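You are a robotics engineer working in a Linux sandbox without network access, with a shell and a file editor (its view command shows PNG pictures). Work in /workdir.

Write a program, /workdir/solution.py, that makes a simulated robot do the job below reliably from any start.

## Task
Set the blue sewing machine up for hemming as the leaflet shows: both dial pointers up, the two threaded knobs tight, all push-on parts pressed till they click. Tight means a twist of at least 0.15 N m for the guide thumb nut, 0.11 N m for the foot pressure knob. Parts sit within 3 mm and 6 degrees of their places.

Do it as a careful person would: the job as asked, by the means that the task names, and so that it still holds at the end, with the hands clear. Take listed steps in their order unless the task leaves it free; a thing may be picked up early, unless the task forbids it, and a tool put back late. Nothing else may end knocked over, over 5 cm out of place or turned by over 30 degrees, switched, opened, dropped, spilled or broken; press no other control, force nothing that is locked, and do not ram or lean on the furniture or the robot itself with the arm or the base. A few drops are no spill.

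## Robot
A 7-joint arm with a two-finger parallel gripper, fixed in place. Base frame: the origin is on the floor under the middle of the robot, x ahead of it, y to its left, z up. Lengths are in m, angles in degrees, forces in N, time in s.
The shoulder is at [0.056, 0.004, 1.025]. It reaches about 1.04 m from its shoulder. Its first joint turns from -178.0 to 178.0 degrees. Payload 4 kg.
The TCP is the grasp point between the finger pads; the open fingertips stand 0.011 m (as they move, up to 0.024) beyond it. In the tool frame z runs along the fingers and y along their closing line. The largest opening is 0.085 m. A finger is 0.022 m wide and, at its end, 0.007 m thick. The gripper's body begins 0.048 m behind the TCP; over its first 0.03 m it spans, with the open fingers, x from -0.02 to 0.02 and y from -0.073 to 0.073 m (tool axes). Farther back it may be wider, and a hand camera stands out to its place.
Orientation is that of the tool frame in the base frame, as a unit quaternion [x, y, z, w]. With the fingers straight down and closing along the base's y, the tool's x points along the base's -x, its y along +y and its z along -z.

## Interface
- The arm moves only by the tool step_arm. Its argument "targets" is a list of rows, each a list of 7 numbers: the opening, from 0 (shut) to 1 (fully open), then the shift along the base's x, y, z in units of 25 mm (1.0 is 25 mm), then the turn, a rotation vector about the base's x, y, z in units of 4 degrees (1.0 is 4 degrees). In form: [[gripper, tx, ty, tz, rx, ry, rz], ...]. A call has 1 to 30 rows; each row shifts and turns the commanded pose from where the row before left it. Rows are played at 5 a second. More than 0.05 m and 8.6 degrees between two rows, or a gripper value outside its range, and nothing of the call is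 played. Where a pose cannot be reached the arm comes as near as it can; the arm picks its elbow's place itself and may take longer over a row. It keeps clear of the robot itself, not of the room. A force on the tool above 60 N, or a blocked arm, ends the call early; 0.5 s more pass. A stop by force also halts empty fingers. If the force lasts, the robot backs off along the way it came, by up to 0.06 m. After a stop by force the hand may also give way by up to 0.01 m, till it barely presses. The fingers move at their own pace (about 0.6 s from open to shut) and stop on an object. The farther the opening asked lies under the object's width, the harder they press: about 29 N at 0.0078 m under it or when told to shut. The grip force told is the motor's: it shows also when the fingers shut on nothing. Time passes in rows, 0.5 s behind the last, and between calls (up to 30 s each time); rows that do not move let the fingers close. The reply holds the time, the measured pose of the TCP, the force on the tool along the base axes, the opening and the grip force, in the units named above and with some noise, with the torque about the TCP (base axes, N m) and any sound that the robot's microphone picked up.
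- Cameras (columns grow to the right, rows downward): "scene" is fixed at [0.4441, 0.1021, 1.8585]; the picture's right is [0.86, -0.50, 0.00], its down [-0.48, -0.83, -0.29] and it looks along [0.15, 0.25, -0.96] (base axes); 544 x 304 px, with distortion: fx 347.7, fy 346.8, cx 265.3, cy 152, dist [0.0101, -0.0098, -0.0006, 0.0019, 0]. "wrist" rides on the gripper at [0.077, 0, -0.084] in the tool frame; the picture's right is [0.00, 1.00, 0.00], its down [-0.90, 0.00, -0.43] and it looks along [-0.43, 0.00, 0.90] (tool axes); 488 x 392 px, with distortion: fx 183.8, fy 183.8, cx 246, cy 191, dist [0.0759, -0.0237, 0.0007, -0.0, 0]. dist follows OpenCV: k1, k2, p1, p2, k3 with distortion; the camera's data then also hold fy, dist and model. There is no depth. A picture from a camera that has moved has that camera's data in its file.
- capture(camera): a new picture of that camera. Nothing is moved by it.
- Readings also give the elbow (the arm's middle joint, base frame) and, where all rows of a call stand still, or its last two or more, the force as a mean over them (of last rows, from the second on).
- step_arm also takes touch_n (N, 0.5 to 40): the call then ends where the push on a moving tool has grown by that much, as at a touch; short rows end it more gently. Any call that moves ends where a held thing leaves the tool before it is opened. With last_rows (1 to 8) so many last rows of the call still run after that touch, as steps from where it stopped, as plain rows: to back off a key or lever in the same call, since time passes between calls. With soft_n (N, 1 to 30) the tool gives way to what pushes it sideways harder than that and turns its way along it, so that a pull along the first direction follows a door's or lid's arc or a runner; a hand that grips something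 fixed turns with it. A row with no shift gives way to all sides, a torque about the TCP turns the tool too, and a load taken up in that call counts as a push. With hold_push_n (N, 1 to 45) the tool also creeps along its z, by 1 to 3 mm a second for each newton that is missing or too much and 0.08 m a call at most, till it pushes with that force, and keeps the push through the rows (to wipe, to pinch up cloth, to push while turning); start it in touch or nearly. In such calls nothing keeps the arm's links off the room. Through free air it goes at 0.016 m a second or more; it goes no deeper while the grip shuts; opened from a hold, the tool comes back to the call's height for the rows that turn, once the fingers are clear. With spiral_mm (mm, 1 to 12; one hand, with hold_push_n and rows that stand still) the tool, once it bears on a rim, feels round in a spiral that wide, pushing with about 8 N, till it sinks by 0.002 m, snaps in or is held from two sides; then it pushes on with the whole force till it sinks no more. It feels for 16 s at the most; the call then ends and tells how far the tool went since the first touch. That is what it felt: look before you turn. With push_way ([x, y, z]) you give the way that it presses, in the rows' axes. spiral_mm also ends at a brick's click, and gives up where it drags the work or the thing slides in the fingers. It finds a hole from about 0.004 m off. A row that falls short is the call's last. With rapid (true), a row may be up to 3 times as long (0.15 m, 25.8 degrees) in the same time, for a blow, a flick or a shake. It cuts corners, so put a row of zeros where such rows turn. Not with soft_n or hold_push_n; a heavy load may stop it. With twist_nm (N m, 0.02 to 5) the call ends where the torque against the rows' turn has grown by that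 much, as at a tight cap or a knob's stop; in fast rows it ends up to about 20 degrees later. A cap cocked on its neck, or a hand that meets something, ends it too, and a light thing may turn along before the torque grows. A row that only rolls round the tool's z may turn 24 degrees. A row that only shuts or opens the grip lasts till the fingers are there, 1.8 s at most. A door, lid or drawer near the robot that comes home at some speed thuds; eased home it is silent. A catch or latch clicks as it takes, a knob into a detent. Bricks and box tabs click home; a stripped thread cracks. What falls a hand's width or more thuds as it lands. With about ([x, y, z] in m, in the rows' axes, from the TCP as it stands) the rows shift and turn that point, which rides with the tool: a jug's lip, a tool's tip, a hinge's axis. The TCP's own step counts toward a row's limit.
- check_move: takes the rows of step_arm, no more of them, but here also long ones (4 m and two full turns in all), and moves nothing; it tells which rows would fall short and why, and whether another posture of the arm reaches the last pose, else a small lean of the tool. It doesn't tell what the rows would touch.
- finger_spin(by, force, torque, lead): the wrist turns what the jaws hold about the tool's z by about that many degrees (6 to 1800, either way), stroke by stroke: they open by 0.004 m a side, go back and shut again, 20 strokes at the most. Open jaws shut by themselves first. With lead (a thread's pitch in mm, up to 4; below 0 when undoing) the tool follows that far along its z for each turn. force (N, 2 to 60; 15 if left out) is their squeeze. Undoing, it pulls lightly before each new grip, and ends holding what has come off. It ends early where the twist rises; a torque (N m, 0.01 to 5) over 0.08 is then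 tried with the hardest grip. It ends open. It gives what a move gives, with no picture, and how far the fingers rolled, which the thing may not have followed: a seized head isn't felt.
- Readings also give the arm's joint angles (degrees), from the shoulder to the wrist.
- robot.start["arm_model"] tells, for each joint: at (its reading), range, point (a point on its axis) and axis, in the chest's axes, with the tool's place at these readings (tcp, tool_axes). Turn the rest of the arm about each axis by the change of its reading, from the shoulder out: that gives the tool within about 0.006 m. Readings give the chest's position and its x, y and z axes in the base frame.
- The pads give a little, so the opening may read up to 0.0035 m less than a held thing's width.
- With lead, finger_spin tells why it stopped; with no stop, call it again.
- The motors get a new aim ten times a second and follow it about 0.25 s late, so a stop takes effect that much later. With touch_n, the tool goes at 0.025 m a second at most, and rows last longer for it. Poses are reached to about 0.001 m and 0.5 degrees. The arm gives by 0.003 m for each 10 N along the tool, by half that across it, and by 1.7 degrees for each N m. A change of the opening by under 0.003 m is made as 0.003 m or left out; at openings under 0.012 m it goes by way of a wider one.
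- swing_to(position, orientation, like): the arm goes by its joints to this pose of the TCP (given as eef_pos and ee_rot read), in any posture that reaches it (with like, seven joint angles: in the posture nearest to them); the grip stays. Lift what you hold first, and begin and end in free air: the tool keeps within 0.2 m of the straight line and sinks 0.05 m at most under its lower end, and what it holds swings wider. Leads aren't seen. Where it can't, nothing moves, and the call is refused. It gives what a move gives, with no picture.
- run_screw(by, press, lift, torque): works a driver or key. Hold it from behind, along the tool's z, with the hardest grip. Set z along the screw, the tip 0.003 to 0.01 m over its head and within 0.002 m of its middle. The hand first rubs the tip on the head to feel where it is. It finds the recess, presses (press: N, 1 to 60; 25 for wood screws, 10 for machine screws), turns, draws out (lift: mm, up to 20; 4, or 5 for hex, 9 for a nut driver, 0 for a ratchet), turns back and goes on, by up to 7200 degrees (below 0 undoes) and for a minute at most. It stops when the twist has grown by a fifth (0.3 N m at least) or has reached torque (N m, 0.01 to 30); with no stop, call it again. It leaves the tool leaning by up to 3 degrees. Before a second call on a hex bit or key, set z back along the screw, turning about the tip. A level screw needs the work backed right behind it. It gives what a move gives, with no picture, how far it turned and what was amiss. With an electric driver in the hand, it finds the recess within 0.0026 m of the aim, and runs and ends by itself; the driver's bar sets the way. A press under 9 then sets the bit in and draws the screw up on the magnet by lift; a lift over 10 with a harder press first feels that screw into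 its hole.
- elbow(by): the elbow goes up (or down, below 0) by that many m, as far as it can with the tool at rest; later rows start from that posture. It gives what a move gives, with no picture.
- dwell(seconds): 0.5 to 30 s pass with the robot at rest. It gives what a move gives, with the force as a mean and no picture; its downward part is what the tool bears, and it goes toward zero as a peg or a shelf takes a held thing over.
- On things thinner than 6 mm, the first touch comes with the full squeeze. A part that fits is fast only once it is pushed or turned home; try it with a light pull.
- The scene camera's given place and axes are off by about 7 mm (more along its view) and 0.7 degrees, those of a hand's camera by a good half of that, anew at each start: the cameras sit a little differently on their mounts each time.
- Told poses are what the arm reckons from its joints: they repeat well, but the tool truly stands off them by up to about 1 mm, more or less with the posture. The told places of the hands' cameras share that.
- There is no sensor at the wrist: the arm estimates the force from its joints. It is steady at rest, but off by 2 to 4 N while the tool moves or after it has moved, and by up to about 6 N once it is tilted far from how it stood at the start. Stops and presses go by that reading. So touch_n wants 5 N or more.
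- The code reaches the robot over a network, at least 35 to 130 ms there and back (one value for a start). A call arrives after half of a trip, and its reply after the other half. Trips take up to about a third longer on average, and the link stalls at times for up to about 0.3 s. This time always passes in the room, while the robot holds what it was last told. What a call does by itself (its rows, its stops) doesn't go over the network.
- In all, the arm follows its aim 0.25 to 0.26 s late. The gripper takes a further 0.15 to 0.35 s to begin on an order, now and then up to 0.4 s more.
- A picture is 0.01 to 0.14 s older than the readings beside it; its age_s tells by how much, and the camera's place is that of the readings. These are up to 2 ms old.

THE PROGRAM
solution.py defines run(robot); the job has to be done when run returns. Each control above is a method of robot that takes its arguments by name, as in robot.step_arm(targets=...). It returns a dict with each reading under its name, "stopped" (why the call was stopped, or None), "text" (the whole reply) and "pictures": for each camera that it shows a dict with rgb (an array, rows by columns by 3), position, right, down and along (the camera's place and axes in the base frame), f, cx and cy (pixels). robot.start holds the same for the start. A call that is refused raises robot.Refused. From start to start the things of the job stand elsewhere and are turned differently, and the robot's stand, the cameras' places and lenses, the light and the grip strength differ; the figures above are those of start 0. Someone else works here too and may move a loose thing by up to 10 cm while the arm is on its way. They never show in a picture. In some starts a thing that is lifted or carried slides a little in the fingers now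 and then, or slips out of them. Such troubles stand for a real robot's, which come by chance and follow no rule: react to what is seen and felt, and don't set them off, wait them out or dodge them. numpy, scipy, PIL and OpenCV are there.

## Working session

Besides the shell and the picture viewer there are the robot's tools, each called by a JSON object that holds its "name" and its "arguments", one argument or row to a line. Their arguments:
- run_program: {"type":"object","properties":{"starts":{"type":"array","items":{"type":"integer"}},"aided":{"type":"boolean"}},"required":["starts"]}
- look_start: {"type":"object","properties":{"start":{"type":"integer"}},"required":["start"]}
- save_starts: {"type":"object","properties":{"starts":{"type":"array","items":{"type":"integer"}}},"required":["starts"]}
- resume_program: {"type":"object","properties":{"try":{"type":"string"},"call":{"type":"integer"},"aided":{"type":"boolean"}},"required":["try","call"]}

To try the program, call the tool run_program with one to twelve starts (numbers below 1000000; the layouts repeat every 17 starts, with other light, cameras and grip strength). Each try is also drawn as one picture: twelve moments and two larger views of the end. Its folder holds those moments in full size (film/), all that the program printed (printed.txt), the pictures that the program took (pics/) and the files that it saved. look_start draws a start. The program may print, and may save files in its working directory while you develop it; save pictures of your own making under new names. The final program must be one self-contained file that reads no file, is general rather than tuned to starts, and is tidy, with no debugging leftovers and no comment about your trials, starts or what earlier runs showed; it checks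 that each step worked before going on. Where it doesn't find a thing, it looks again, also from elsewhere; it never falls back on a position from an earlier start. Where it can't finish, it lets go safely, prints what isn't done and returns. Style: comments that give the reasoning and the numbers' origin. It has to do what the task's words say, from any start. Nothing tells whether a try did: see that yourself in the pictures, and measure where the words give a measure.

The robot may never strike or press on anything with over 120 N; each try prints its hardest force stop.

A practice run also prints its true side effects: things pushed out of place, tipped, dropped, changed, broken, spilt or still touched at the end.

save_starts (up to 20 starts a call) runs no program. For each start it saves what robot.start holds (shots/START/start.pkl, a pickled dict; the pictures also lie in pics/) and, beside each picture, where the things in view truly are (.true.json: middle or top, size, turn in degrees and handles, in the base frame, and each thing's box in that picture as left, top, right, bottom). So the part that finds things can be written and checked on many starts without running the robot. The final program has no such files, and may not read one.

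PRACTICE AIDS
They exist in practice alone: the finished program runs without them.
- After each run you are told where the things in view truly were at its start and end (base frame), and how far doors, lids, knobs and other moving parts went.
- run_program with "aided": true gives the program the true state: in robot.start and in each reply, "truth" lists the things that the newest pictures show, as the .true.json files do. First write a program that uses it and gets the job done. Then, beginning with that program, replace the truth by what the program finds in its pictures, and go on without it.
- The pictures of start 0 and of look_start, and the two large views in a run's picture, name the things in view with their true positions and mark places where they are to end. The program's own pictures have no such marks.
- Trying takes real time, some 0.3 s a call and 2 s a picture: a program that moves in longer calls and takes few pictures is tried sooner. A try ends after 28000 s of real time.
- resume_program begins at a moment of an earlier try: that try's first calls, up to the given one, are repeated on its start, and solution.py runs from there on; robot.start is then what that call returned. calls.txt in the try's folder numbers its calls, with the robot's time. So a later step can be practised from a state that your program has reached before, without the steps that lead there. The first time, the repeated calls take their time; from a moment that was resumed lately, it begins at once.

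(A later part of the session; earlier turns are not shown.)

```bash
cd /workdir && cat dev/t5.py dev/t6.py dev/t2.py dev/t3.py; for r in 021 022 023; do echo == $r; grep -v "^truly" runs/$r*/printed.txt | cut -c1-170 | tail -14; done; head -c 1500 runs/027*/calls.txt
```

```text
def run(robot):
    d=Dev(robot,PARTS[:4]); p=NUT; d.grip(0.031)
    h=0.0037
    pose=lambda az,h: d.M@shift(h*Z)@p.seat@turn(Z,az)@p.grasp(24)
    try:
        d.reach(pose(-122,h+0.002),0.004)
        for k in range(30):
            d.follow([pose(a,h) for a in np.linspace(-122,-47,5)[1:]]+[pose(-47,h)],rapid=True); 
            if k<2: d.say('back')
            d.grip(0.0); t0=d.reading['torque'][2]
            r=d.follow([pose(a,max(0,h+(a+47)/360*0.0009)) for a in np.linspace(-47,-122,11)[1:]],twist_nm=0.18); h=max(0,h-75/360*0.0009)
            if k%4==0 or r: d.say(f'turned {k} {t0}'); d.cap('in',p)
            if r: d.rest(3); d.say('rest'); break
            d.grip(0.031)
    except Trouble as e: print('TROUBLE',e)
def run(robot):
    d=Dev(robot,PARTS[:4]); p=NUT; d.grip(0.031)
    pose=lambda az,h=0: d.M@shift(h*Z)@p.seat@turn(Z,az)@p.grasp(24)
    d.say=lambda t:None
    d.follow([pose(a) for a in np.linspace(heading(-d.tool[:3,1])+45-90,-90,10)[1:]])
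    for way in (Z,d.M[:3,1]):
        d.reach(pose(-90,-0.001)); d.grip(0); o=d.tool[:3,3]; out=[]
        for k in range(9):
            d.play(np.array([[*(0.0015*way),0,0,0]])); out.append((round((d.tool[:3,3]-o)@way*1e3,1),round(d.force@way,1),d.gap))
        print(out); d.grip(0.031)
def run(robot):
    d=Dev(robot,PARTS[:4]); d.opening=0.01
    try:
        p=NUT; d.restow(p,(-0.025,-0.15))
        c=d.fetch(p); ax=d.bring(p,c)
        d.straight(c.place,0.002,touch_n=6); d.say('touch'); d.cap('in',p)
        d.rest(4,hold_push_n=6,push_way=[0,0,-1]); d.say('push'); d.cap('in',p)
    except Trouble as e: print('TROUBLE',e)
    d.save()
def run(robot):
    d=Dev(robot,PARTS[:4]); d.grip(0.0)
    try:
        for az,x,y0,z,n in ((-90,-0.03,-0.11,0.095,0.042),(90,-0.03,-0.15,0.1,0.05),(0,-0.05,-0.12,0.105,0.04)):
            T=d.M@shift([x,y0,z])@pointing_down(az,0)
            q,c=d.rate(d.solids(),T[None,None]); d.travel(d.solids(),T,q[0]); d.rest(2)
            d.straight(shift(d.M[:3,1]*n)@T,0.002,touch_n=6); d.say(f'probe {az}')
            d.straight(T)
    except Trouble as e: print('TROUBLE',e)
== 021
0 3 0.05 True -86.2 0.0 -0.16 -0.14 [139.0] 0
0 3 0.1 False -100.4 0.04 -0.09 -0.09 [139.0] 0
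1 3 0.2 True -79.3 -0.18 -0.23 -0.11 [137.0] 0
1 3 0.25 False -99.9 0.0 0.05 -0.1 [136.0] 0
1 3 0.3 False -100.0 -0.04 -0.07 -0.18 [135.0] 0
1 3 0.4 False -99.8 0.03 -0.03 -0.12 [135.0] 0
1 7.5 0.3 False -99.8 0.0 -0.01 -0.1 [135.0] 0
1 7.5 0.4 False -100.0 -0.02 0.02 -0.07 [134.0] 0
1 7.5 0.5 False -100.3 -0.32 -0.03 -0.13 [134.0] 0
== 022
[(0.0, -2.7, 0.0223), (0.0, -6.9, 0.0223), (0.0, -8.8, 0.0223), (0.0, -12.1, 0.0223), (0.0, -14.0, 0.0223), (0.1, -17.3, 0.0223), (0.8, -18.2, 0.0223), (1.9, -18.7, 0.022
[(0.1, -2.5, 0.0223), (0.1, -4.3, 0.0223), (0.2, -7.7, 0.0223), (0.2, -10.2, 0.0223), (0.4, -13.5, 0.0223), (0.9, -14.3, 0.0223), (2.2, -14.7, 0.0223), (3.0, -15.4, 0.022
== 023
  truth held [185.2 -67.4  60. ] -109.0 0 [0.791, 0.809]
  truth over [ 75.6 -90.7  97. ] 147.0 90 [0.815, 0.859]
  at entry 527.6 [ 75.7 -90.9 101. ] F [-0.  2. -2.] T [0.09, 0.1, -0.19] g 0.0432 28.8 | 
  step_arm 531.3 [ 75.7 -70.4 102.5] F [-3. -2. -2.] T [0.02, -0.06, -0.31] g 0.0432 28.4 | mean force: [-8.09, -6.0, 0.12] the tool went since the first touch: [0.0083, 
  spiral 531.3 [ 75.7 -70.4 102.5] F [-3. -2. -2.] T [0.02, -0.06, -0.31] g 0.0432 28.4 | mean force: [-8.09, -6.0, 0.12] the tool went since the first touch: [0.0083, 0.
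  truth in [ 76.3 -54.7  98. ] 130.0 90 [0.816, 0.86]
  left 533.6 [  75.8 -119.8  102.3] F [ 0.  2. -2.] T [0.1, 0.07, -0.2] g 0.0556 0.0 | 
  truth after [ 75.6 -55.4  98. ] -45.0 90 [0.816, 0.86]
stitch dial (-24, 0, 90, 90, 0.0, 0.4)
  truth hover [ 211.4 -169.9    9. ] -11.0 0 [0.74, 0.758]
  down 550.4 [ 213.8 -172.7   28.4] F [0. 1. 0.] T [0.0, 0.15, -0.04] g 0.0596 0.0 | 
  grip 553.2 [ 213.3 -173.    28.5] F [0. 0. 0.] T [0.04, 0.04, -0.12] g 0.0432 28.7 | mean force: [0.3, 0.19, 0.26]
  truth held [ 212.1 -170.6   60. ] -11.0 0 [0.791, 0.809]
TROUBLE the arm cannot swing there (it found no way there; nothing moved)
1 6.7 s swing_to
2 11.3 s swing_to
3 12.6 s step_arm
4 12.8 s capture
5 13.8 s step_arm
6 14.5 s step_arm
7 15.9 s step_arm
8 17.5 s step_arm
9 18.4 s step_arm
10 19.6 s step_arm
11 19.8 s capture
12 21.9 s swing_to
13 23.2 s swing_to
14 23.9 s step_arm
15 24.1 s capture
16 25.1 s step_arm
17 25.8 s step_arm
18 27.2 s step_arm
19 27.4 s capture
20 28.5 s step_arm
21 29.5 s step_arm
22 29.6 s capture
23 30.8 s step_arm
24 31.8 s step_arm
25 32.7 s step_arm
26 33.4 s step_arm
27 35.0 s step_arm
28 37.2 s step_arm
29 38.3 s step_arm
30 38.5 s capture
31 48.8 s swing_to
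32 50.2 s step_arm
33 50.4 s capture
34 51.3 s step_arm
35 52.1 s step_arm
36 53.5 s step_arm
37 54.9 s step_arm
38 55.8 s step_arm
39 57.0 s step_arm
40 57.2 s capture
41 66.1 s swing_to
42 67.6 s swing_to
43 68.4 s step_arm
44 68.6 s capture
45 69.5 s step_arm
46 70.3 s step_arm
47 71.6 s step_arm
48 71.8 s capture
49 73.0 s step_arm
50 73.9 s step_arm
51 74.1 s capture
52 75.3 s step_arm
53 76.2 s step_arm
54 77.1 s step_arm
55 77.9 s step_arm
56 79.5 s step_arm
57 81.6 s step_arm
58 82.8 s step_arm
59 83.0 s capture
60 85.2 s swing_to
61 91.8 s swing_to
62 98.5 s swing_to
63 99.7 s step_arm
64 99.9 s capture
65 100.8 s step_arm
66 101.6 s step_arm
67 102.7 s step_arm
68 103.8 s step_arm
69 104.8 s step_arm
70 105.9 s step_arm
71 106.1 s capture
72 108.8 s swing_to
73 121.2 s swing_to
74 122.0 s step_arm
75 122.1 s capture
76 123.1 s step_arm
77 123.8 s step_arm
78 133.4 s step_arm
79 133.6 s capture
80 134.8 s
```

```bash
cd /workdir && df -h . | tail -1; du -sh runs; ls runs/030_start5 runs/030_start5/pics | head -30; grep -h "heard\|stopped in\|leav" -r runs/02[3-7]*/printed.txt | sed 's/.*| //' | cut -c1-200 | sort | uniq -c | sort -rn | head
```

```text
/dev/vda        252G  2.3G   79G   3% /
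881M	runs
runs/030_start5:
calls.txt
film
film.png
log.pkl
pics
printed.txt
solution.py

runs/030_start5/pics:
000_scene.json
000_scene.png
000_wrist.json
000_wrist.png
002_scene.json
002_scene.png
006_wrist.json
006_wrist.png
010_wrist.json
010_wrist.png
014_wrist.json
014_wrist.png
021_wrist.json
021_wrist.png
029_wrist.json
029_wrist.png
035_wrist.json
035_wrist.png
040_wrist.json
040_wrist.png
      3 heard: snap
      2 stopped in row 5: the force on the tool changed by as much as was asked; the commanded pose now lies on the row's line, as far alo
      2 stopped in row 4: the force on the tool changed by as much as was asked; the commanded pose now lies on the row's line, as far alo
      2 mean force: [-8.09, -6.0, 0.12] the tool went since the first touch: [0.0083, 0.0078, 0.0011] stopped in row 10: it sank and bears again, or is held from two sides; the commanded pose is now the measu
      2 mean force: [-5.21, -4.85, -0.77] the tool went since the first touch: [0.001, 0.0009, 0.0004] heard: snap stopped in row 10: it sank and bears again, or is held from two sides; the commanded pose is 
      2 mean force: [-5.02, -4.08, 0.12] the tool went since the first touch: [0.0003, 0.0008, 0.0009] stopped in row 10: it sank and bears again, or is held from two sides; the commanded pose is now the meas
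      1 the tool went since the first touch: [-0.0007, 0.0013, 0.0005] heard: snap stopped in row 10: it sank and bears again, or is held 
      1 the tool went since the first touch: [-0.0003, 0.0015, -0.0178] stopped in row 10: it sank and bears again, or is held from two si
      1 stopped in row 9: the force on the tool changed by as much as was asked; the commanded pose now lies on the row's line, as far alo
      1 stopped in row 7: the force on the tool changed by as much as was asked; the commanded pose now lies on the row's line, as far alo
```

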